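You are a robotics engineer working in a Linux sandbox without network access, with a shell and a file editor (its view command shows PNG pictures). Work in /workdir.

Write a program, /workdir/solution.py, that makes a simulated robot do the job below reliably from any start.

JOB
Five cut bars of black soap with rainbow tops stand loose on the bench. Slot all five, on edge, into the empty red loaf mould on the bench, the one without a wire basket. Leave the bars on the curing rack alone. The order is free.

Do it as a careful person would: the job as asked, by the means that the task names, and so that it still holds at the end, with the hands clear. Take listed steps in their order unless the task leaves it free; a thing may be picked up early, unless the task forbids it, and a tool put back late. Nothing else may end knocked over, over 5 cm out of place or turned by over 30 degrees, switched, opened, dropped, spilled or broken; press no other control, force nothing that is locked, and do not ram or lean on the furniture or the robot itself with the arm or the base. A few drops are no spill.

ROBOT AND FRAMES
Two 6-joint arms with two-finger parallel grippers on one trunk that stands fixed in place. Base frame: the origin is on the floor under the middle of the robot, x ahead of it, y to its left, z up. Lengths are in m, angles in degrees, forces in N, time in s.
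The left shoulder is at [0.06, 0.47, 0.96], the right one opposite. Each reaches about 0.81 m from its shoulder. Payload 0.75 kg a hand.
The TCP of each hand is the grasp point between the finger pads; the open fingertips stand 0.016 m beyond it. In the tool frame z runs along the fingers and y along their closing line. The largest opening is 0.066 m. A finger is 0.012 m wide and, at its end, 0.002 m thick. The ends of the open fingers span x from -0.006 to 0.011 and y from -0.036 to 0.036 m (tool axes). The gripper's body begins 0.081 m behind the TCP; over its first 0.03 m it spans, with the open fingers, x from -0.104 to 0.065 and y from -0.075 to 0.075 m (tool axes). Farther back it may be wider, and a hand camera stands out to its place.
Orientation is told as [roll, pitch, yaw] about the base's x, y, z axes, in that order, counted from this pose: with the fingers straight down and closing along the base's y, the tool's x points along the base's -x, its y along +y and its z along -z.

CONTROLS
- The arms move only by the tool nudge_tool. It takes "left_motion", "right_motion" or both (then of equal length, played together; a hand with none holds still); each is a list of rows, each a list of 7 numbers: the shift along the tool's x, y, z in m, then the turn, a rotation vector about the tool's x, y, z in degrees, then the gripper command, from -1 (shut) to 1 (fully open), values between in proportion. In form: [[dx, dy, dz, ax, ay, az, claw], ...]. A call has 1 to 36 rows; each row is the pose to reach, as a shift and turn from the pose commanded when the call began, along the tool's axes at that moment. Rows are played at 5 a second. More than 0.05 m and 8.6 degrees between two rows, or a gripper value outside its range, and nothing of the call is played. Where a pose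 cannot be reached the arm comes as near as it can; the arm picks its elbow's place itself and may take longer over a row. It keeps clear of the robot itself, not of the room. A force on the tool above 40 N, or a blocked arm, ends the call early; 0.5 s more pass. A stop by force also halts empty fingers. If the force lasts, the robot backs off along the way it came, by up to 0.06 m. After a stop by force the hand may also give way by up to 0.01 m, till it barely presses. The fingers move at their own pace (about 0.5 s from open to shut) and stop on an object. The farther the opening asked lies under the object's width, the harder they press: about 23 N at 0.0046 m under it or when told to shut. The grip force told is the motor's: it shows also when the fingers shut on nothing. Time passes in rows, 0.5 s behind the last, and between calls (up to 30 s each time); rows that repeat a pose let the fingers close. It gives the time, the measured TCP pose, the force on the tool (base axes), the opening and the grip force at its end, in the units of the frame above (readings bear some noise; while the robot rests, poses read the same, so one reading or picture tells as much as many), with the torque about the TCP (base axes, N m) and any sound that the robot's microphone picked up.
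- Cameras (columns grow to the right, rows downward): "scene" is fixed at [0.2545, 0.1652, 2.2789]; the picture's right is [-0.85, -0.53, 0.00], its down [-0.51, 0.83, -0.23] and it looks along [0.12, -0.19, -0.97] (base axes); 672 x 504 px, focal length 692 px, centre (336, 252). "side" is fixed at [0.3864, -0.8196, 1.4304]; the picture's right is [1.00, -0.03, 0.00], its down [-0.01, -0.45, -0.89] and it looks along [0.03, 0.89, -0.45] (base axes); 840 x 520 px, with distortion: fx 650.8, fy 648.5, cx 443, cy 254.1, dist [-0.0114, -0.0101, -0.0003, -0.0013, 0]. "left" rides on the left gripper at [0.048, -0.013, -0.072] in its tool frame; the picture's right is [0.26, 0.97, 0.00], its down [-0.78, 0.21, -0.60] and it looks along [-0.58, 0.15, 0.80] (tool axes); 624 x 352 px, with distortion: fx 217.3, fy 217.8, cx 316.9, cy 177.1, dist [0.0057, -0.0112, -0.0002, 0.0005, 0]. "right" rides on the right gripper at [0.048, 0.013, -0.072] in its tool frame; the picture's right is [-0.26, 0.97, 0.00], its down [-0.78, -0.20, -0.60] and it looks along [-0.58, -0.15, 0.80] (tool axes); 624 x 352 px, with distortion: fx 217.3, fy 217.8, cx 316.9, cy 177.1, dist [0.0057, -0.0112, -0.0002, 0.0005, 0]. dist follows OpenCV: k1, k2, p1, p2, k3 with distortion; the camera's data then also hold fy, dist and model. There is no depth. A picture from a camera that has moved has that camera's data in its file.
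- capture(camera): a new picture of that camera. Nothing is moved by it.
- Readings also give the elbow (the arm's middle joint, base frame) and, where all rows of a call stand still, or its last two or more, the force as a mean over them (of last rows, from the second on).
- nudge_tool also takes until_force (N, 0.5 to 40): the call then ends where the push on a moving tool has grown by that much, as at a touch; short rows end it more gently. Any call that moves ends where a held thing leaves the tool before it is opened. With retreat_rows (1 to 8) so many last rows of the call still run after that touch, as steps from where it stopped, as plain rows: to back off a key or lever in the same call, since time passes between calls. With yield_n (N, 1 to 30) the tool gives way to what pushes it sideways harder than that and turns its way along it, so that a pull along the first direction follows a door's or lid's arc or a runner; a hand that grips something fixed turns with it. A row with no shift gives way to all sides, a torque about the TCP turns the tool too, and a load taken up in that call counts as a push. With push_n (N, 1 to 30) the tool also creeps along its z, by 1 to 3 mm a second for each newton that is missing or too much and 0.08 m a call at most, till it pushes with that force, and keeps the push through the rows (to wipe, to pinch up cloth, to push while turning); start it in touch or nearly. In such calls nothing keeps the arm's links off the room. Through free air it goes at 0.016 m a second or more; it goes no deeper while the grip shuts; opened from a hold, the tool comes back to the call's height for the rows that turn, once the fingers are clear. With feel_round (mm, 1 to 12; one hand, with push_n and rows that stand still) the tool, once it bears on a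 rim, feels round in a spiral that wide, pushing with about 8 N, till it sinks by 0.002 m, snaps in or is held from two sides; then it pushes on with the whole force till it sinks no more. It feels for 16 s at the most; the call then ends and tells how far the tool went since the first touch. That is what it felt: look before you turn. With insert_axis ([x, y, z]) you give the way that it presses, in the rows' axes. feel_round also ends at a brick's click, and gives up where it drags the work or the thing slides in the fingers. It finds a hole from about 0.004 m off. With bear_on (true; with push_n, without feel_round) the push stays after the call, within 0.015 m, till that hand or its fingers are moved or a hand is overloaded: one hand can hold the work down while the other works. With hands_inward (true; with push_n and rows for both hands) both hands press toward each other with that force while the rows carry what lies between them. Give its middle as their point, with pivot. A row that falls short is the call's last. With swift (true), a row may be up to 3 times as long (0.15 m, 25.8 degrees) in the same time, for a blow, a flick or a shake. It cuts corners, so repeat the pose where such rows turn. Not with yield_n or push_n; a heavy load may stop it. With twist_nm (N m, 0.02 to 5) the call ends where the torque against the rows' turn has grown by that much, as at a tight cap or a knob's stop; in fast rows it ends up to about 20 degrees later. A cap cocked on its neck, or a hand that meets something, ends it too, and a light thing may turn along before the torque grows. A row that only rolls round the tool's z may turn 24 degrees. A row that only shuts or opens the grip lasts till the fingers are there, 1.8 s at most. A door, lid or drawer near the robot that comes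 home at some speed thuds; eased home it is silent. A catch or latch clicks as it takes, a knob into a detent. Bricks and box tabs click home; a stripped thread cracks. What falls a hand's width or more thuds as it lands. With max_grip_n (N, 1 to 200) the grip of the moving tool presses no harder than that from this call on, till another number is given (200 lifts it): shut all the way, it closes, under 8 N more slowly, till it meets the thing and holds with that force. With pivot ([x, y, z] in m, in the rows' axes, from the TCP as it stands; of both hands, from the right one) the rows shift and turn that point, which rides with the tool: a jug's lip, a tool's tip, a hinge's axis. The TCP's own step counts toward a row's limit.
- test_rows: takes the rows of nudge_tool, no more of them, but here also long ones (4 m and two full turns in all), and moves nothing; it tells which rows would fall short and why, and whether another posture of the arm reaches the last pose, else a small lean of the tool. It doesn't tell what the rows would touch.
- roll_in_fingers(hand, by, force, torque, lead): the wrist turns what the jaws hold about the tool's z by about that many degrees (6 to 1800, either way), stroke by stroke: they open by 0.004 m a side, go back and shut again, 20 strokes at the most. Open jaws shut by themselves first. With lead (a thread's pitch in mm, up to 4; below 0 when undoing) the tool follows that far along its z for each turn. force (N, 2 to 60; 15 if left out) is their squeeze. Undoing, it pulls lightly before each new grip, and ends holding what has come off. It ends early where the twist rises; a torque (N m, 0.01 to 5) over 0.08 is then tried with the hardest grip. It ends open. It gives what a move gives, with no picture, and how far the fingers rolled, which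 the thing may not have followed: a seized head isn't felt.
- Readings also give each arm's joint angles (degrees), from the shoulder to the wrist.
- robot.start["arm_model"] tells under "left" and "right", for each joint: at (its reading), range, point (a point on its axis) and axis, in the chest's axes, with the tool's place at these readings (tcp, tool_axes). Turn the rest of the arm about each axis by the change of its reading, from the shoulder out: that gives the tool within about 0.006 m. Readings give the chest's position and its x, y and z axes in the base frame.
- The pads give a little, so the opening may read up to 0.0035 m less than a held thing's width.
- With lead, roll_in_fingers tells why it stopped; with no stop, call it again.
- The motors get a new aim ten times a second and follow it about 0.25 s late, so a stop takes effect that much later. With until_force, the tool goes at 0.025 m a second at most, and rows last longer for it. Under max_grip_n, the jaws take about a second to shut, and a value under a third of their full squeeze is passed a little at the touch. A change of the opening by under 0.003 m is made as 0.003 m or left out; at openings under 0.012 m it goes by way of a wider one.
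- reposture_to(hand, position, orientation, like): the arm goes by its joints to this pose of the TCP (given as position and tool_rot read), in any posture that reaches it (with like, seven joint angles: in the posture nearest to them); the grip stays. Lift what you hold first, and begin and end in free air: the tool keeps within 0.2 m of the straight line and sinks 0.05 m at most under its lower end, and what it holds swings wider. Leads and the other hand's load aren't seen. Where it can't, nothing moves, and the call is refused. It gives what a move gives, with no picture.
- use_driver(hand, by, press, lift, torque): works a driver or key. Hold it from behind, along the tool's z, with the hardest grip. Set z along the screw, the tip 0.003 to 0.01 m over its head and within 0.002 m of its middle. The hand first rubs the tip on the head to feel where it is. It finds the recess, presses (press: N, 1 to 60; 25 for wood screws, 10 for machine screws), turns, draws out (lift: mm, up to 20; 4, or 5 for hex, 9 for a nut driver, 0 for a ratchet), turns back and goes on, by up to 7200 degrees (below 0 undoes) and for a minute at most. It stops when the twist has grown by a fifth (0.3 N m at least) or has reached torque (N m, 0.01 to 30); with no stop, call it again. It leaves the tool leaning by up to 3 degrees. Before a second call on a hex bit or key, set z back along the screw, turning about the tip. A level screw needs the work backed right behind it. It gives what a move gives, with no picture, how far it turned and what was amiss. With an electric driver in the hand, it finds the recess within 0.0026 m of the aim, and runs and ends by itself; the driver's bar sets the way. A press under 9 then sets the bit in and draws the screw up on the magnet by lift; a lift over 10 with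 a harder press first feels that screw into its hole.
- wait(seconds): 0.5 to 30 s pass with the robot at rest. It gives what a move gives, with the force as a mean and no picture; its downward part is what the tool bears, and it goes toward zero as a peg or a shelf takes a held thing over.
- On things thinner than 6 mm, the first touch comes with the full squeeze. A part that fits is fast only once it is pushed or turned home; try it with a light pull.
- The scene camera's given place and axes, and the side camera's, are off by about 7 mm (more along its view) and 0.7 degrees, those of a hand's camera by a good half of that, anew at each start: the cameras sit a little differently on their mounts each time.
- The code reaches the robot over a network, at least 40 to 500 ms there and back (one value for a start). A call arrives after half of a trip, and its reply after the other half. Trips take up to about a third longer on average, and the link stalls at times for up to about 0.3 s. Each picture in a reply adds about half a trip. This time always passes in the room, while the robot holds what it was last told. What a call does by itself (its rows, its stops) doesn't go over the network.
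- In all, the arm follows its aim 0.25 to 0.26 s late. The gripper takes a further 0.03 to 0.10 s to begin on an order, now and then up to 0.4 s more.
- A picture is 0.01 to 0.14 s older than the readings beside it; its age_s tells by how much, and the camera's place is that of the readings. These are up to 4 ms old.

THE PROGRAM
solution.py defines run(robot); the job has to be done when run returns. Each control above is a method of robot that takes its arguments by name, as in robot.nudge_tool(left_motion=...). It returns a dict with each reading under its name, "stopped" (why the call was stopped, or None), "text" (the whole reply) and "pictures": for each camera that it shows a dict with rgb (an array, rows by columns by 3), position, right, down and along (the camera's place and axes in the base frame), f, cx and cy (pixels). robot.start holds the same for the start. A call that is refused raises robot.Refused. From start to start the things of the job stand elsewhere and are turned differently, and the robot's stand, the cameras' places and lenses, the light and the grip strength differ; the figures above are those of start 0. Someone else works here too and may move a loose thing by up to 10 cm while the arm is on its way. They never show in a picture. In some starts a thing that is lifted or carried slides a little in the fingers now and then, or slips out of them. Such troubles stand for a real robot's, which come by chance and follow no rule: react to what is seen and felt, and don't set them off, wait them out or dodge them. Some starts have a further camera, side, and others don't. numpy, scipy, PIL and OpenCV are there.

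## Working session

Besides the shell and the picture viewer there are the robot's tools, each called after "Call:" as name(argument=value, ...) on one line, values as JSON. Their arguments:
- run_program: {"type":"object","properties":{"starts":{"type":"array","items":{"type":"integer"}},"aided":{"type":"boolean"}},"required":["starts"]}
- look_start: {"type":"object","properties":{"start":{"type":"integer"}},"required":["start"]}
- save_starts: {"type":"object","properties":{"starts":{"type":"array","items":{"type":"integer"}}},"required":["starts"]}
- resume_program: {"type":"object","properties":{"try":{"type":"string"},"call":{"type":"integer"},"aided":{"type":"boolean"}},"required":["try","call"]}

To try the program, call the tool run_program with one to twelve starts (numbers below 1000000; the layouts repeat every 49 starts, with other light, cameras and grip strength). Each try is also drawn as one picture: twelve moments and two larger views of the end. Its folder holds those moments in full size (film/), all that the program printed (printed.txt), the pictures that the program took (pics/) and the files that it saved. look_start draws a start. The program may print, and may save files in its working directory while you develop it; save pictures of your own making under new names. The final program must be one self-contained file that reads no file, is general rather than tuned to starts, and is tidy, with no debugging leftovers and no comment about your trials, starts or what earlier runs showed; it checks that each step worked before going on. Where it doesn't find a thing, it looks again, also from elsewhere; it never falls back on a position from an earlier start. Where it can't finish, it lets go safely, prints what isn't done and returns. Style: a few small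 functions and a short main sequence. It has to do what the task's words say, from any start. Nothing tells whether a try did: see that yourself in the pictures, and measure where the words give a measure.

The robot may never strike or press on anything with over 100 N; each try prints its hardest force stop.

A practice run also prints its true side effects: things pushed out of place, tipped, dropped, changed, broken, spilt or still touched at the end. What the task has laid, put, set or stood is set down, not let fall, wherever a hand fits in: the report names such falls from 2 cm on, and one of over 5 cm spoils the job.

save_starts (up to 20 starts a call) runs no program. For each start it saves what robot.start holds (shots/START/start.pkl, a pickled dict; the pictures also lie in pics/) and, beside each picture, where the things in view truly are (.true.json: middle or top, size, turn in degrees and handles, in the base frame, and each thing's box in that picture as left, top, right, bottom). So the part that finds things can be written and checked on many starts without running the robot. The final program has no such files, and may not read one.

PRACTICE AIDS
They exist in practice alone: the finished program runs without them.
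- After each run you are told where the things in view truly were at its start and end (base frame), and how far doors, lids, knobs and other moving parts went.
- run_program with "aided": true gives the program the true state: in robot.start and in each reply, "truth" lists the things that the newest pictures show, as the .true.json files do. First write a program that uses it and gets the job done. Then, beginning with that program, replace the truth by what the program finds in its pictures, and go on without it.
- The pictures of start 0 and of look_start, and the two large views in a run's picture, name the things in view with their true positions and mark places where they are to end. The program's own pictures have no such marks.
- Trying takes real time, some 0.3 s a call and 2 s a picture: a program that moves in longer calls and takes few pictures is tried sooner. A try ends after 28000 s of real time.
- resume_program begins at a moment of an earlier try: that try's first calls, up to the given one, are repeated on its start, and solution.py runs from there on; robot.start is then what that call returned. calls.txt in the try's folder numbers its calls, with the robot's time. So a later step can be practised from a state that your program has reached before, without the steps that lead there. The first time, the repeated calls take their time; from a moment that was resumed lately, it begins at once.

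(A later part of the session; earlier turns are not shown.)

```bash
cd /workdir/dev; ls; wc -l src/*; cat src/a_base.py src/b_vision.py
```

```text
build.sh
col.py
dims.py
draw.py
e1.py
e2.py
e3.py
e4.py
e5.py
lay.py
layouts.py
lib0.py
mont.py
reach.py
show.py
spy.py
src
t_edge.py
t_map.py
t_plan.py
t_refit.py
t_scene.py
t_wrist.py
vis0.py
   78 src/a_base.py
  191 src/b_vision.py
  141 src/c_arm.py
  133 src/d_plan.py
  543 total
"""Slot five bars of soap, crosswise and on edge, into the empty loaf mould."""
from collections import namedtuple
from itertools import product

import cv2
import numpy as np
from scipy.ndimage import map_coordinates
from scipy.optimize import linear_sum_assignment
from scipy.spatial.transform import Rotation

BENCH = 0.900
BAR = np.array([0.088, 0.026, 0.065])            # the black body; frames lie in the middle of the foot
BAR_BOX = np.array([0.088, 0.026, 0.073])        # with its ridges
RIDGE_X = (np.arange(6) - 2.5) * 0.0142
RIDGE_Z = 0.068
RIDGE_HUES = (44, 7, -7, 249, 223, 132)
MOULD = np.array([0.308, 0.104, 0.095])
HOLLOW = np.array([0.296, 0.089, 0.095])
FLOOR = 0.006
DEPTH = MOULD[2] - FLOOR
X, Y, Z = np.eye(3)


# ---------------------------------------------------------------- geometry

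def unit(v):
    return v / np.linalg.norm(v)


def turn(vector):
    """Rotation matrix of a rotation vector in degrees."""
    return Rotation.from_rotvec(vector, degrees=True).as_matrix()


def turn_vector(R):
    return Rotation.from_matrix(R).as_rotvec(degrees=True)


class Pose(namedtuple('Pose', 'p R')):
    """A frame: its origin and, as columns, its axes."""

    def __matmul__(self, other):
        return Pose(self.p + self.R @ other.p, self.R @ other.R)

    def __call__(self, points):
        return self.p + np.asarray(points) @ self.R.T

    def __add__(self, shift):
        return Pose(self.p + shift, self.R)

    def inverse(self):
        return Pose(-self.R.T @ self.p, self.R.T)


def pose(p=(0, 0, 0), rotation=(0, 0, 0)):
    return Pose(np.array(p, float), turn(np.array(rotation, float)))


def box_corners(size):
    return np.array(list(product((-.5, .5), (-.5, .5), (0, 1)))) * size


def facing(frame, direction):
    """The frame or its half turn, whichever has its x that way."""
    return frame if frame.R[:, 0] @ direction >= 0 else frame @ pose(rotation=Z * 180)


def heading(frame):
    return np.degrees(np.arctan2(frame.R[1, 0], frame.R[0, 0]))


def apart(a, b):
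    return np.linalg.norm((a.p - b.p)[:2])


def align(a, b):
    """The least rotation that takes direction a to b."""
    return Rotation.align_vectors([b], [a])[0].as_matrix()


# ---------------------------------------------------------------- seeing

class View:
    """A white-balanced picture with its camera."""

    def __init__(self, picture):
        self.data = picture
        self.camera = Pose(np.array(picture['position']),
                           Rotation.from_matrix(np.array([picture[k] for k in ('right', 'down', 'along')]).T).as_matrix())
        rgb = picture['rgb'].astype(np.float32) / 255
        top, low = rgb.max(2), rgb.min(2)
        grey = rgb[(low > 0.65 * top) & (top > 0.15) & (top < 0.97)]
        if len(grey) > 500:
            rgb = rgb / np.median(grey / grey.mean(1, keepdims=True), axis=0)
        self.rgb = rgb
        self.hue, self.saturation, self.value = cv2.split(cv2.cvtColor(rgb, cv2.COLOR_RGB2HSV))
        self.ridges = [self.colour(hue, spread, 0.07) for hue, spread in zip(RIDGE_HUES, (17, 12, 12, 18, 16, 35))]
        r, g, b = cv2.split(cv2.GaussianBlur(rgb, (0, 0), 0.8))
        self.red = np.clip((r - g - abs(b - g - 0.2 * (r - g))) / (r + g + 0.05) * 8 - 0.3, 0, 1)
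        self.free = np.ones_like(self.red)

    def colour(self, hue, spread, darkest):
        """How much each pixel shows this hue, from 0 to 1."""
        off = (self.hue - hue + 180) % 360 - 180
        return (np.exp(-(off / spread) ** 4) * np.clip((self.saturation - 0.2) / 0.15, 0, 1)
                * np.clip(2 * self.value / darkest - 1, 0, 1))


    def project(self, points):
        d = self.data
        seen = self.camera.inverse()(points)
        x, y = np.moveaxis(np.clip(seen[..., :2] / np.maximum(seen[..., 2:], 1e-3), -2, 2), -1, 0)
        k1, k2, p1, p2, k3 = d.get('dist', np.zeros(5))
        r = x * x + y * y
        gain = 1 + r * (k1 + r * (k2 + r * k3))
        return np.stack([d['f'] * (x * gain + 2 * p1 * x * y + p2 * (r + 2 * x * x)) + d['cx'],
                         d.get('fy', d['f']) * (y * gain + 2 * p2 * x * y + p1 * (r + 2 * y * y)) + d['cy']], -1) - 0.5

    def hide(self, corners):
        """Rule out what lies behind a convex thing."""
        outline = cv2.convexHull(self.project(corners).astype(np.int32))
        cv2.fillConvexPoly(self.free, outline, 0)
        cv2.polylines(self.free, [outline], True, 0, 16)

    def shows(self, pixels, margin=2):
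        return np.all((pixels > margin) & (pixels < np.array(self.value.shape[::-1]) - 1 - margin), axis=-1)


def sample(image, pixels):
    return map_coordinates(image, [pixels[..., 1], pixels[..., 0]], order=1)


def flat_grid(centre, half, height, step):
    """Points of a level plane round a centre; rows run along x."""
    xs, ys = (c + np.arange(-h, h + step / 2, step) for c, h in zip(centre, half))
    return np.stack(np.meshgrid(xs, ys, [height], indexing='ij'), -1)[:, :, 0]


def shifted(image, by):
    return cv2.warpAffine(image, np.float32([[1, 0, -by[1]], [0, 1, -by[0]]]), image.shape[::-1])


def find_rainbows(view, centre, half, step=0.002, least=0.83):
    """Bars round a centre, best first, by their six short ridges in the order of the rainbow."""
    grid = flat_grid(centre, half, BENCH + RIDGE_Z, step)
    pixels = view.project(grid)
    maps = [np.sqrt(cv2.GaussianBlur(sample(c, pixels), (0, 0), 0.0035 / step)) for c in view.ridges]
    yaws = np.arange(0, 360, 4)
    scores = np.array([sum(shifted(m, turn(Z * yaw)[:, 0] * x / step) for m, x in zip(maps, RIDGE_X)) / 6 for yaw in yaws])
    best, bars = scores.max(0), []
    while best.max() > least:
        i, j = np.unravel_index(best.argmax(), best.shape)
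        bar = pose(grid[i, j] - Z * RIDGE_Z, Z * yaws[scores[:, i, j].argmax()])
        beside = [min(sample(view.ridges[k], view.project(bar(flat_grid((RIDGE_X[k], y), (0.01, 0.004), RIDGE_Z, step)))).mean()
                      for k in (0, 4)) for y in (-0.028, 0.028)]
        if max(beside) < 0.3:
            bars.append(fit(view, bar, lambda b, _: ridge_marks(view, b), (3, 3), (0.01, 0.01, 0), (0, 0, 20))[0])
        best[np.all(abs(bar.inverse()(grid)[..., :2]) < (0.06, 0.024), axis=-1)] = 0
    return bars


def find_red_box(view, centre, half, yaws, step=0.004):
    """The place and turn at which the mould's outline covers the most red, and how well it does."""
    grid = flat_grid(centre, np.add(half, 0.18), BENCH + MOULD[2], step)
    plain = np.clip(view.rgb.min(2) / 0.15 - 1, 0, 1) * (1 - view.red)
    evidence = sample((view.red - plain) * view.free, view.project(grid))
    patch = flat_grid((0, 0), (0.18, 0.18), 0, step)
    found = []
    for yaw in yaws:
        out = (abs(patch @ turn(Z * yaw))[..., :2] - MOULD[:2] / 2).max(-1)
        kernel = np.clip(-out / step, -1, 1) * np.where(out < -0.02, 0.3, out < 0.02)
        scores = cv2.matchTemplate(evidence, np.float32(kernel / abs(kernel).sum()), cv2.TM_CCORR)
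        place = np.unravel_index(scores.argmax(), scores.shape)
        found.append((scores.max(), yaw, grid[tuple(np.add(place, len(patch) // 2))]))
    score, yaw, top = max(found, key=lambda f: f[0])
    return pose(top - Z * MOULD[2], Z * yaw), score


def box_edges(size, eye):
    """The edges that outline a box seen from a point: start, end, outward direction."""
    edges = []
    corners = box_corners(size)
    middle = corners.mean(0)
    for a, b in product(corners, corners):
        if np.count_nonzero(a - b) == 1 and (b - a).sum() > 0:
            out = np.sign(a - middle) * (a == b)
            if sorted((out * (eye - a))[out != 0] > 0) == [False, True]:
                edges.append((a, b, out))
    return edges


def edge_marks(view, frame, edges, feature, inside, reach, spacing):
    """Where a feature drops most steeply across each edge, within a reach in pixels.

    Marks are rows of model point (3), pixel (2) and the direction in the picture that counts (2)."""
    marks = [np.zeros((0, 7))]
    steps = np.arange(-reach - 1, reach + 1.1, 0.25)
    for a, b, out in edges:
        points = np.linspace(a, b, int(np.linalg.norm(b - a) / spacing) + 3)[1:-1]
        pixels = view.project(frame(points))
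        normal = (view.project(frame(points + (b - a) * 0.01)) - pixels) @ [[0, 1], [-1, 0]]
        normal *= np.sign((normal * (view.project(frame(points + out * 0.001)) - pixels)).sum(1, keepdims=True))
        normal /= np.linalg.norm(normal, axis=1, keepdims=True) + 1e-9
        line = pixels[:, None] + normal[:, None] * steps[:, None]
        drop = (sample(feature, line - normal[:, None]) - sample(feature, line + normal[:, None]))
        drop *= sample(inside, line - 2 * normal[:, None]) * sample(view.free, line) * view.shows(line, 3)
        peak = drop.argmax(1)
        good = (drop.max(1) > 0.035) & (abs(steps[peak]) <= reach) & (sample(view.free, pixels) > 0.9)
        marks.append(np.column_stack([points, pixels + normal * steps[peak, None], normal])[good])
    return np.vstack(marks)


def ridge_marks(view, bar, which=(0, 3, 4, 5)):
    """Marks at the middles of a bar's ridges."""
    marks = [np.zeros((0, 7))]
    for k in which:
        grid = flat_grid((RIDGE_X[k], 0), (0.012, 0.02), RIDGE_Z, 0.0005)
        weight = sample(view.ridges[k], view.project(bar(grid))) ** 2
        if weight.mean() > 0.04:
            middle = view.project(bar(np.tensordot(weight, grid) / weight.sum()))
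            marks += [[RIDGE_X[k], 0, RIDGE_Z, *middle, *direction] for direction in np.eye(2)]
    return np.vstack(marks)


def fit(view, guess, marks_at, reaches, shift, tilt):
    """Move a frame onto its marks. It may be off by about shift (m) and tilt (degrees)."""
    def moved(x):
        return Pose(guess.p + x[:3] * shift, turn(x[3:] * tilt) @ guess.R)

    def misses(x):
        return ((view.project(moved(x)(marks[:, :3])) - marks[:, 3:5]) * marks[:, 5:]).sum(1)

    x = np.zeros(6)
    for reach in reaches:
        marks = marks_at(moved(x), reach)
        for scale in np.array([1, 0.5, 0.3, 0.3]) * reach:
            miss = misses(x)
            J = np.array([misses(x + d) - miss for d in np.eye(6) * 1e-3]).T / 1e-3
            weight = (3 / reach) / (1 + (miss / scale) ** 2) ** 2
            x -= np.linalg.solve(J.T * weight @ J + np.eye(6), J.T * weight @ miss + x)
    return moved(x), marks[abs(misses(x)) < max(1.5, reaches[-1] / 2)]


def fit_mould(view, guess, reaches, shift, tilt):
    feature = cv2.GaussianBlur(view.rgb[..., 0] - view.rgb[..., 1], (0, 0), 0.7)
    coarse = cv2.GaussianBlur(view.red, (0, 0), 1.5)

    def marks_at(mould, reach):
        edges = box_edges(MOULD, mould.inverse()(view.camera.p))
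        return edge_marks(view, mould, edges, coarse if reach > 3 else feature, view.red, reach, 0.005)

    return fit(view, guess, marks_at, reaches, shift, tilt)


def fit_bar(view, guess, reaches, shift, tilt):
    dark = -cv2.GaussianBlur(view.rgb.min(2), (0, 0), 0.7)
    inside = np.clip(2 + dark / 0.25, 0, 1)

    def marks_at(bar, reach):
        edges = [e for e in box_edges(BAR, bar.inverse()(view.camera.p)) if e[2][2] <= 0]
        return np.vstack([ridge_marks(view, bar), edge_marks(view, bar, edges, dark, inside, reach, 0.004)])

    return fit(view, guess, marks_at, reaches, shift, tilt)


def is_bare(view, place):
    """Whether only the pale bench shows where a bar would stand."""
    pixels = view.project(place(flat_grid((0, 0), (0.055, 0.025), 0, 0.003)))
    return np.mean((sample(view.saturation, pixels) > 0.3) | (sample(view.value, pixels) < 0.1)) < 0.03
```

```bash
cd /workdir/dev; cat src/c_arm.py src/d_plan.py
```

```text
# ---------------------------------------------------------------- the arms

SHOULDER = {'left': np.array([0.06, 0.47, 0.96]), 'right': np.array([0.06, -0.47, 0.96])}
UPPER_ARM, FOREARM, HAND = 0.3059, 0.300, 0.1997
OPEN = 0.066


def joints(side, tool):
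    """Angles from the shoulder to the wrist that put the tool there, or nearest to it."""
    wrist = tool.p - HAND * tool.R[:, 2] - SHOULDER[side]
    d = min(np.linalg.norm(wrist), UPPER_ARM + FOREARM - 0.002)
    heading, slope = np.arctan2(wrist[1], wrist[0]), np.arctan2(np.hypot(*wrist[:2]), wrist[2])
    upper = slope - np.arccos((UPPER_ARM ** 2 + d * d - FOREARM ** 2) / (2 * UPPER_ARM * d))
    fore = slope + np.arccos((FOREARM ** 2 + d * d - UPPER_ARM ** 2) / (2 * FOREARM * d))
    hand = Rotation.from_euler('ZY', [heading, fore]).inv() * Rotation.from_matrix(tool.R)
    return np.degrees([heading, upper, fore - upper, *hand.as_euler('ZYZ')])


def tool_at(side, q):
    upper, fore = (Rotation.from_euler('ZY', [q[0], a], degrees=True).as_matrix() for a in (q[1], q[1] + q[2]))
    R = fore @ Rotation.from_euler('ZYZ', q[3:], degrees=True).as_matrix()
    return Pose(SHOULDER[side] + UPPER_ARM * upper[:, 2] + FOREARM * fore[:, 2] + HAND * R[:, 2], R)


def line(a, b, step, angle=4):
    """Poses from a to b, without a."""
    rotation = turn_vector(b.R @ a.R.T)
    n = int(max(np.linalg.norm(b.p - a.p) / step, np.linalg.norm(rotation) / angle)) + 1
    return [Pose(a.p + (b.p - a.p) * t, turn(rotation * t) @ a.R) for t in np.arange(1, n + 1) / n]


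def finger_corners(gap):
    """The two fingers, each as the corners of a wedge in the tool frame."""
    wedge = [(x, gap / 2 + y, z) for xs, ys, z in (((-0.005, 0.007), (0, 0.003), 0.016), ((-0.029, 0.025), (0.007, 0.030), -0.047))
             for x in xs for y in ys]
    return [np.array(wedge) * (1, sign, 1) for sign in (1, -1)]


def hand_points(gap):
    """Points all over the fingers, the rail and the cameras' housings."""
    fingers = [np.linspace(f[:4], f[4:], 12).reshape(-1, 3) for f in finger_corners(gap)]
    rail = list(product((-0.022, 0.018), np.linspace(-0.075, 0.075, 9), [-0.074]))
    housings = [(x, y, z) for x, z in ((-0.04, -0.085), (-0.07, -0.1), (-0.103, -0.094), (-0.118, -0.118), (0.06, -0.075))
                for y in (-0.024, 0, 0.024)]
    return np.vstack([*fingers, rail, housings])


class Arm:
    """One arm. It makes up for its joints' friction and for the tilt by which its readings are seen to be off."""

    def __init__(self, robot, side):
        self.robot, self.side = robot, side
        self.skew = pose()
        self.lag = np.array([[0.2, 1.5, 0.5, 0.5, 0.5, 0.5], [-0.2, -0.6, -0.6, -0.5, -0.5, -0.5]])
        self.claw, self.held = 1.0, None
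        self.read(robot.start)
        self.aim = self.reading

    def read(self, reply):
        R = Rotation.from_euler('xyz', reply[self.side + '_tool_rot'], degrees=True).as_matrix()
        self.reading = Pose(np.array(reply[self.side + '_position']), R * (-1, 1, -1))
        self.gap = reply[self.side + '_finger_gap']

    @property
    def pose(self):
        return self.reading @ self.skew

    def play(self, aims, **options):
        """Run through these commanded poses; False if something stopped the arm."""
        for first in range(0, len(aims), 20):
            part = aims[first:first + 20]
            steps = [self.aim.inverse() @ aim for aim in part]
            rows = [[*s.p.tolist(), *turn_vector(s.R).tolist(), self.claw] for s in steps]
            reply = self.robot.nudge_tool(**{self.side + '_motion': rows}, **options)
            self.read(reply)
            self.aim = self.reading if reply['stopped'] else part[-1]
            if reply['stopped']:
                return False
        return True

    def follow(self, path, free=True, **options):
        """Run through joint angles, each joint led by what it lags in the way that it turns."""
        start = at = joints(self.side, self.reading)
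        q, aims, way = joints(self.side, self.aim), [self.aim], np.zeros(6)
        for goal in path:
            moving = abs(goal - at) > 0.12
            way = np.where(moving, np.sign(goal - at), way)
            q = np.where(moving, goal - np.where(way > 0, self.lag[1], self.lag[0]), q)
            at = np.where(moving, goal, at)
            aims += line(aims[-1], tool_at(self.side, q), 0.045, 8)
        done = self.play(aims[1:] + aims[-1:], **options)
        now = joints(self.side, self.reading)
        if done and free:
            for j in np.flatnonzero((way != 0) & (abs(now - start) > 0.1)):
                self.lag[int(way[j] > 0), j] += 0.7 * (np.clip(now[j] - q[j], -3, 3) - self.lag[int(way[j] > 0), j])
        return done

    def move(self, *goals, step=0.03, **options):
        """Straight from goal to goal."""
        poses = [self.pose]
        for goal in goals:
            poses += line(poses[-1], goal, step)
        return self.follow([joints(self.side, p @ self.skew.inverse()) for p in poses[1:]], **options)

    def swing(self, goal):
        """By the joints, so that the wrist never winds past its stop, and in an arch over the things on the bench."""
        a, b = joints(self.side, self.reading), joints(self.side, goal @ self.skew.inverse())
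        t = np.linspace(0, 1, int(np.linalg.norm((b - a) * (1.2, 1.2, 1, 0.9, 0.9, 0.9)) / 6) + 2)
        points = hand_points(self.gap)
        if self.held:
            points = np.vstack([points, self.held(box_corners(BAR))])
        for arch in range(0, 30, 3):
            path = a + np.outer(t, b - a) - np.outer(arch * np.sqrt(abs(np.sin(np.pi * t))), np.eye(6)[1])
            heights = [tool_at(self.side, q)(points)[:, 2].min() for q in path]
            if min(heights) >= min(heights[0], heights[-1], BENCH + 0.145) - 0.001:
                break
        return self.follow(path[1:])

    def park(self):
        """Out to the side, clear of the bench and of the view from above."""
        roll = np.clip(joints(self.side, self.reading)[5], -160, 160)
        self.swing(tool_at(self.side, [70 * np.sign(SHOULDER[self.side][1]), -5, 85, 0, 92, roll]))

    def fingers(self, gap, **options):
        self.claw = 2 * gap / OPEN - 1
        return self.play([self.aim] * 3, **options)

    def look(self):
        view = View(self.robot.capture(camera=self.side)['pictures'][self.side])
        view.camera = self.pose @ self.reading.inverse() @ view.camera
        for corners in finger_corners(self.gap):
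            view.hide(self.pose(corners))
        return view

    def level(self, thing):
        """Take a thing that was just seen from here as upright, and return it so."""
        tilt = align(thing.R[:, 2], Z)
        self.skew = Pose(self.skew.p, self.reading.R.T @ tilt @ self.pose.R)
        return Pose(self.reading.p + tilt @ (thing.p - self.reading.p), tilt @ thing.R)


# ---------------------------------------------------------------- planning

TIP = 10                    # degrees by which one end of a bar leads into the mould
# Places along the mould in the order of filling, each with the bar's lean away from the one before.
SLOT_ROWS = (((0.097, 6), (0.050, 6), (0.003, 6), (-0.044, 6), (-0.097, 0)),
             ((0.077, 10), (0.036, 10), (-0.005, 10), (-0.046, 10), (-0.098, 0)),
             ((0.060, 14), (0.024, 14), (-0.012, 14), (-0.048, 14), (-0.099, 0)))
HOLDS = list(product((12, 18, 25, 32, 39, 45), (0.060, 0.068)))      # the tool's tilt, and its height on the bar
RELAY = 7                   # the cost of first setting a bar down elsewhere

Grip = namedtuple('Grip', 'side way tool gap')


def clearance(points, boxes):
    least = 1.0
    for frame, size in boxes:
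        out = abs(frame.inverse()(points) - Z * size[2] / 2) - size / 2
        least = min(least, (np.linalg.norm(np.maximum(out, 0), axis=1) + np.minimum(out.max(1), 0)).min())
    return least


def obstacles(bars, but=None):
    return [(bar, BAR_BOX) for bar in bars if bar is not but]


def long_walls(mould):
    thickness = (MOULD[1] - HOLLOW[1]) / 2
    return [(mould @ pose(Y * sign * (HOLLOW[1] + thickness) / 2), np.array([MOULD[0], thickness, MOULD[2]])) for sign in (1, -1)]


def crowding(tool, gap, boxes, room=0.010):
    return (max(room - clearance(tool(hand_points(gap)), boxes), 0) / 0.006) ** 2


def stretch(side, tool):
    return np.linalg.norm(tool.p - HAND * tool.R[:, 2] - SHOULDER[side])


def strain(side, tool):
    """0 for an easy pose, above 1 for a hard one, infinite beyond the arm's range."""
    d = stretch(side, tool)
    if d > 0.602:
        return np.inf
    q = joints(side, tool)
    return np.inf if abs(q[5]) > 169 or not 15 < q[4] < 120 else (max(d - 0.55, 0) / 0.033) ** 3


def within_reach(side, tool):
    """The pose, drawn level towards the shoulder as far as need be."""
    inward = unit((SHOULDER[side] - tool.p + HAND * tool.R[:, 2]) * (1, 1, 0))
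    return next((tool + inward * d for d in np.arange(0, 0.3, 0.003) if stretch(side, tool + inward * d) < 0.592), tool)


def hold(tilt, height, lean=0, twist=0):
    """The tool in the frame of a bar whose x points to the wrist. The more it tilts, the farther along it grips."""
    along = -0.004 - 0.0005 * max(tilt - 15, 0)
    return pose((along, 0, height), Z * twist) @ pose(rotation=X * lean) @ pose(rotation=Y * (180 + tilt))


def in_slot(mould, slot, side, height=0.0, tip=0.0, play=0.0005):
    """A bar in its slot, its x to the wrist. The end that tips down (+: the wrist's) is this high over the floor
    and has this much play to its wall."""
    along, lean = slot
    frame = facing(mould @ pose((along, 0, FLOOR), Z * 90), SHOULDER[side] - mould.p)
    away = np.sign(frame.R[:, 1] @ mould.R[:, 0])
    end = -1 if tip < 0 else 1
    R = turn(Y * tip) @ turn(X * lean * away)
    corner = np.array([end, -away, 0]) * BAR / 2
    return frame @ Pose(np.array([end * (HOLLOW[1] / 2 - play), corner[1], height]) - R @ corner, R)


def placing_cost(side, tool, mould, slot, boxes=()):
    """How hard it is to reach a slot with the tool held so on the bar."""
    seated, *others = (in_slot(mould, slot, side, *way) @ tool for way in ((0, 0), (DEPTH + 0.008, TIP), (DEPTH - 0.02, 0)))
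    cost = max(strain(side, p) for p in (seated, *others))
    return cost if cost == np.inf else cost + crowding(seated, 0.033, boxes) + crowding(seated, 0.033, long_walls(mould), 0.007)


def best_grip(side, tilt, height, bar, boxes):
    """The cost of the easiest grip on a bar with this arm and hold, and that grip."""
    best = (np.inf, None)
    for lean, twist, way in product((0, 8, -8, 16, -16), (0, 12, -12), (bar.R[:, 0], -bar.R[:, 0])):
        cost = ((tilt - 26) / 16) ** 2 + (height - 0.06) * 90 + (lean / 9) ** 2 + abs(twist) / 15
        if cost < best[0]:
            tool = hold(tilt, height, lean, twist)
            cost += strain(side, facing(bar, way) @ tool + Z * 0.025)
        if cost < best[0]:
            for spare in (0, 0.007, 0.02):
                gap = 0.035 + 0.0002 * (abs(lean) + abs(twist)) + spare
                total = cost + crowding(facing(bar, way) @ tool, gap, boxes) + 0.004 / (spare + 0.004)
                best = min(best, (total, Grip(side, way, tool, gap)), key=lambda b: b[0])
    return best


def plan(bars, rows):
    """Of rows of slots, each with its mould, the easiest to fill, and the bar and grip to begin with."""
    ways = list(product(SHOULDER, HOLDS))
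    solid = [(rows[0][0], MOULD)]
    now = [[best_grip(side, *held, bar, obstacles(bars, bar) + solid) for side, held in ways] for bar in bars]
    later = np.array([[best_grip(side, *held, bar, solid)[0] for side, held in ways] for bar in bars])
    grip_costs = np.array([[cost for cost, _ in grips] for grips in now])
    plans = []
    for mould, slots in rows:
        first = grip_costs + [[placing_cost(side, hold(*held), mould, slots[0], obstacles(bars, bar)) for side, held in ways]
                              for bar in bars]
        table = [first] + [later + [placing_cost(side, hold(*held), mould, slot) for side, held in ways] for slot in slots[1:]]
        table = np.array(table).min(2)
        relay = RELAY + np.minimum(grip_costs.min(1), 100) + table.min(1, keepdims=True).clip(0, 30)
        slot_order, bar_order = linear_sum_assignment(np.minimum(table, relay)[:len(bars)])
        k = bar_order[0]
        direct = table[0, k] < relay[0, k]
        grip = now[k][(first if direct else grip_costs)[k].argmin()][1]
        cost = np.minimum(table, relay)[slot_order, bar_order].sum() + 0.25 * slots[0][1] + (mould.R[0, 0] < -0.5)
        plans.append((cost, mould, slots, bars[k], grip, direct))
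    return min(plans, key=lambda p: p[0])[1:]


def spare_place(side, tool, bench, slot):
    """A bare place on the bench for the bar in the hand, from which it's easy to take it to its slot."""
    boxes = obstacles(bench.bars) + [(bench.mould, MOULD)]
    takers = sorted((placing_cost(s, hold(*held), bench.mould, slot), s, held) for s, held in product(SHOULDER, HOLDS[4:10:2]))[:3]
    best = (np.inf, None)
    for x, y, yaw in product(np.arange(0.35, 0.53, 0.025), np.arange(-0.3, 0.31, 0.025), range(0, 360, 20)):
        place = pose((x, y, BENCH), Z * yaw)
        cost = strain(side, place @ tool + Z * 0.025)
        if cost < best[0] and clearance(place(flat_grid((0, 0), BAR[:2] / 2, 0, 0.0125).reshape(-1, 3)), boxes) > 0.03:
            again = [(more, s, place @ pose(rotation=Z * half) @ hold(*held)) for more, s, held in takers for half in (0, 180)]
            cost += min(min(more + strain(s, t + Z * 0.025), 50) + crowding(t, 0.05, boxes, 0.02) for more, s, t in again)
            cost += crowding(place @ tool, 0.04, boxes, 0.025) + 20 * (not is_bare(bench.view, place + -bench.offset))
            best = min(best, (cost, place), key=lambda b: b[0])
    return best[1]
```

```bash
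cd /workdir/dev; cat e5.py build.sh spy.py draw.py show.py t_plan.py
```

```text
def grip(tilt,back,height):
    return pose((-back,0,height),Y*(180+tilt))
def facing(frame,point):
    return frame if frame.R[:,0]@(point-frame.p)>0 else frame@pose(rotation=Z*180)
def tipped(lead,alpha,gap,z):
    R=turn(Y*lead*alpha)
    return Pose(np.array([lead*(HOLLOW[1]/2-gap),0,HOLLOW[2]-FLOOR+z])-R[:,0]*lead*BAR[0]/2,R)
def see_held(arm,view,shift,tilt):
    bar,mk,e=fit(view,arm.pose@arm.held,lambda b,_:ridge_marks(view,b),(3,3,3),shift,tilt)
    arm.held=arm.pose.inverse()@bar
    view.hide(bar(box_corners(BAR+(0,0.002,0.008))))
    return bar,mk
def run(robot):
    robot=Spy(robot)
    try: main(robot)
    finally: robot.save()
def main(robot):
    arms={s:Arm(robot,s) for s in SHOULDER}
    for s,a in arms.items():
        a.swing(Pose(np.array([0.16,0.7*np.sign(SHOULDER[s][1]),1.15]),np.diag([-1.,1,-1])))
    v=View(robot.capture(camera='scene')['pictures']['scene'])
    bars=find_rainbows(v,(0.42,0),(0.33,0.6))
    mould,sc=find_red_box(v,(0.42,0),(0.25,0.4),np.arange(-90,90,4))
    mould=fit_mould(v,mould,(10,6,4),np.array([0.03,0.03,0.0]),np.array([0,0,8]))[0]
    shot('scene',v,[(mould,MOULD,None)]+[(b,BAR,None) for b in bars])
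    arm=arms[SIDE]; S=SHOULDER[SIDE]
    G=grip(TH,0.010,0.057)
    bars=[b for b in bars if abs(joints(SIDE,facing(b,S)@G)[5])<160 and (b.p[1]-mould.p[1])*S[1]>0]
    bar=min(bars,key=lambda b:abs(np.linalg.norm(b.p-S)-0.42))
    F=facing(bar,S); flip=F.inverse()@bar
    sy=1 if SIDE=='right' else -1
    arm.swing(F@(G+(0.06,0,0.16)))
    arm.move(F@(G+(0.075,0.025*sy,0.075)))
    v=arm.look()
    c=find_rainbows(v,bar.p,(0.09,0.09),0.001); bar=min(c,key=lambda b:np.linalg.norm(b.p-bar.p))
    bar,mk,e=fit_bar(v,bar,(10,6,3,2),0.015,4); shot('hover',v,[(bar,BAR,mk)])
    bar=arm.level(bar); print('skew',fmt(arm.skew),len(mk),len(e))
    F=bar@flip
    arm.move(F@(G+(0,0,0.07)),F@(G+(0,0,0.04)))
    v=arm.look(); b2,mk,e=fit_bar(v,bar,(6,3,2),0.004,np.array([.3,.3,1])); shot('near',v,[(b2,BAR,mk)])
    print('near',fmt(bar.inverse()@b2),'tool err',fmt((F@(G+(0,0,0.04))).inverse()@arm.pose)); bar=arm.level(b2); F=bar@flip
    arm.move(F@G,step=0.012); print('tool err',fmt((F@G).inverse()@arm.pose))
    arm.fingers(0); print('gap',arm.gap,'tool err',fmt((F@G).inverse()@arm.pose))
    arm.held=arm.pose.inverse()@bar; print('held0',fmt(G@arm.held@flip))
    y=arm.held.R[:,1]; arm.held=Pose(arm.held.p,Rotation.align_vectors([Y*np.sign(y[1])],[y])[0].as_matrix()@arm.held.R)
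    v=arm.look(); b,mk=see_held(arm,v,0.005,0.7); shot('closed',v,[(b,BAR,mk)]); print('held1',fmt(G@arm.held@flip))
    arm.move(arm.pose+Z*0.14)
    def slot_of(m): return facing(m@pose((SLOT,0,FLOOR),Z*90),S)
    def tool_for(m,inslot): return slot_of(m)@inslot@flip@arm.held.inverse()
    arm.swing(tool_for(mould,pose((0.01,0,0.15))))
    v=arm.look(); b,mk0=see_held(arm,v,0.002,0.3); print('held2',fmt(G@arm.held@flip))
    y0=turn_vector(mould.R)[2]
    m,sc=find_red_box(v,mould.p,(0.06,0.06),y0+np.arange(-12,13,2))
    m,mk,e=fit_mould(v,m,(16,10,6,3,2),0.02,4); shot('high',v,[(m,MOULD,mk),(b,BAR,mk0)]); mould=arm.level(m)
    print('skew',fmt(arm.skew),'mould',fmt(mould),len(mk),len(e))
    def track(tag):
        nonlocal mould
        v=arm.look(); b,mk0=see_held(arm,v,0.002,0.3)
        m,mk,e=fit_mould(v,mould,(10,5,3,2),0.004,0.7); shot(tag,v,[(m,MOULD,mk),(b,BAR,mk0)])
        print('  ',tag,'mould moved',fmt(mould.inverse()@m),len(mk),len(e),'held',fmt(G@arm.held@flip)); mould=arm.level(m)
    def state(tag):
        b=max(robot.truth('bar of rainbow soap'),key=lambda t:-np.linalg.norm(t['centre']-arm.pose.p)); m=robot.truth('empty loaf mould')[0]
        M=pose(m['centre'],Z*m['yaw']); r=robot.last
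        print('  ',tag,'est',fmt(slot_of(mould).inverse()@arm.pose@arm.held@flip),'true y %.1f z %d tilt %s'%(M.inverse()(b['centre'])[1]*1e3*np.sign(M.R[:,1]@(S-M.p)),round((b['centre'][2]-0.942)*1e3),b.get('tilt')),'mould',m['centre'],m['yaw'],'F',r[SIDE+'_contact_force'])
    for lead,alpha,dy,dp,dyaw in TRIALS:
        print('TRIAL',lead,alpha,dy,dp,dyaw,'call',robot.n)
        gap=0.005 if alpha else 0.0005; over=-0.003 if alpha else 0.0005
        arm.move(tool_for(mould,tipped(lead,alpha,gap,0.04)),tool_for(mould,tipped(lead,alpha,gap,0.015)),step=0.015)
        track('low')
        err=pose((dy*1e-3,0,0.089),(0,dp,dyaw))@pose((0,0,-0.089))
        T=lambda *a: tool_for(mould,err@tipped(lead,*a))
        arm.move(T(alpha,gap,0.007),step=0.005); state('pre ')
        arm.move(T(alpha,gap,-0.007),step=0.005,free=False); state('dip ')
        arm.move(T(alpha,over,-0.007),T(alpha*0.3,over,-0.010),T(0,0.0005,-0.028),step=0.003,free=False); state('in  ')
        arm.move(T(0,0.0005,-0.092),step=0.008,free=False); state('down')
        track('down')
        arm.move(tool_for(mould,pose((0,0,0.13))),step=0.015,free=False); state('up  ')
#!/bin/bash
# usage: build.sh experiment.py "config"
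cd /workdir/dev; (cat src/a_base.py src/b_vision.py src/c_arm.py draw.py spy.py; echo "$2"; cat $1) > ../solution.py; python3 -m py_compile ../solution.py


import pickle
class Spy:
    """Logs every call."""
    def __init__(s,robot):
        s.robot=robot; s.start=robot.start; s.Refused=robot.Refused; s.log=[('start',None,robot.start)]; s.last=dict(robot.start); s.n=0
    def __getattr__(s,name):
        def call(**k):
            r=getattr(s.robot,name)(**k); s.n+=1; s.last.update(r); s.log.append((name,k,r))
            if r.get('stopped'): print('   STOP',s.n,r['stopped'])
            extra=[l for l in r.get('text','').split('\n') if l and not l.startswith(('left','right','chest','clock'))]
            if extra and name!='capture': print('   TEXT',s.n,' '.join(extra)[:200])
            return r
        return call
    def save(s): pickle.dump(s.log,open('log.pkl','wb'))
    def truth(s,name): return [t for t in s.last.get('truth',[]) if t['name']==name]
_shots=[0]
def shot(tag,view,items):
    _shots[0]+=1
    cv2.imwrite('v%03d_%s.jpg'%(_shots[0],tag),overlay(view,items)[:,:,::-1])
def fmt(P): return '[%s | %s]'%(' '.join('%.1f'%a for a in P.p*1e3),' '.join('%.1f'%a for a in turn_vector(P.R)))
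def overlay(view, items, scale=2):
    im=cv2.resize((np.clip(view.rgb+(1-view.free[...,None])*[0,0,0.12],0,1)**0.7*255).astype(np.uint8),None,fx=scale,fy=scale,interpolation=cv2.INTER_CUBIC)
    def P(q): return tuple(int(round(a)) for a in ((q+0.5)*scale-0.5)*16)
    for frame,size,marks in items:
        C=box_corners(size)
        for a,b in product(C,C):
            if np.count_nonzero(a-b)==1 and (b-a).sum()>0:
                U=view.project(frame(np.linspace(a,b,12)))
                for u,v in zip(U,U[1:]): cv2.line(im,P(u),P(v),(0,255,255),1,cv2.LINE_AA,4)
        if marks is not None:
            for m in marks: cv2.circle(im,P(m[3:5]),32,(255,255,0),-1,cv2.LINE_AA,4)
    return im
import sys,glob,cv2
sys.path.insert(0,'/workdir/dev')
from mont import mont
run=glob.glob('/workdir/runs/%s*'%sys.argv[1])[0]; f=sorted(glob.glob(run+'/v*.jpg'))
sel=[x for x in f if any(a in x.split('/')[-1] for a in sys.argv[2].split(','))]
a,b=(int(x) for x in sys.argv[3].split(':')) if len(sys.argv)>3 else (0,99)
ims=[]
for x in sel[a:b]:
    i=cv2.imread(x)[:,:,::-1].copy(); i=cv2.resize(i,None,fx=704/i.shape[0],fy=704/i.shape[0]); cv2.putText(i,x.split('/')[-1],(10,40),0,1.3,(255,255,0),3); ims.append(i)
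mont(ims,3 if len(ims)>4 else 2,'/tmp/z.png',0.5 if len(ims)>4 else 0.7)
import sys,pickle,time
exec(''.join(open('/workdir/dev/'+f).read() for f in ('src/a_base.py','src/b_vision.py','src/c_arm.py','src/d_plan.py')))
from layouts import layout
from types import SimpleNamespace as NS
is_bare=lambda *a:True
for s in [int(a) for a in sys.argv[1:]]:
    m,b,_=layout(s); t0=time.time()
    mould=pose((*m['centre'][:2],BENCH),Z*m['yaw']); bars=[pose((*t['centre'][:2],BENCH),Z*t['yaw']) for t in b]
    rows=[(mould@pose(rotation=Z*h),r) for h in (0,180) for r in SLOT_ROWS]; o=[]
    for _ in range(9):
        if not bars: break
        mould,slots,bar,g,direct=plan(bars,rows)
        if not o: o.append('%d%s'%(slots[0][1],'R' if mould.R[0,0]<-.5 else ''))
        T=facing(bar,g.way)@g.tool; cl=clearance(T(hand_points(g.gap)),obstacles(bars,bar)+[(mould,MOULD)])
        tilt=np.degrees(np.arcsin(g.tool.R[2,0]/np.hypot(g.tool.R[2,0],g.tool.R[2,2]))); lean=np.degrees(np.arcsin(g.tool.R[2,1])); H=hold(tilt,g.tool.p[2])
        bars=[x for x in bars if x is not bar]
        t='%s%.0f%s%s%s'%(g.side[0],tilt,'h' if g.tool.p[2]>0.065 else '','/%.0f'%lean if abs(lean)>1 else '',' c%d'%(cl*1e3) if cl<0.006 else '')
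        if direct: o.append(t+' %.1f'%placing_cost(g.side,H,mould,slots[0],obstacles(bars))); slots=slots[1:]
        else:
            p=spare_place(g.side,H,NS(bars=bars,mould=mould,view=None,offset=0*Z),slots[0]); bars.append(p); o.append('RELAY '+t+' %.2f,%.2f'%tuple(p.p[:2]))
        rows=[(mould,slots)]
    print('%2d'%s,'%.0fs'%(time.time()-t0),' | '.join(o),flush=True)
```

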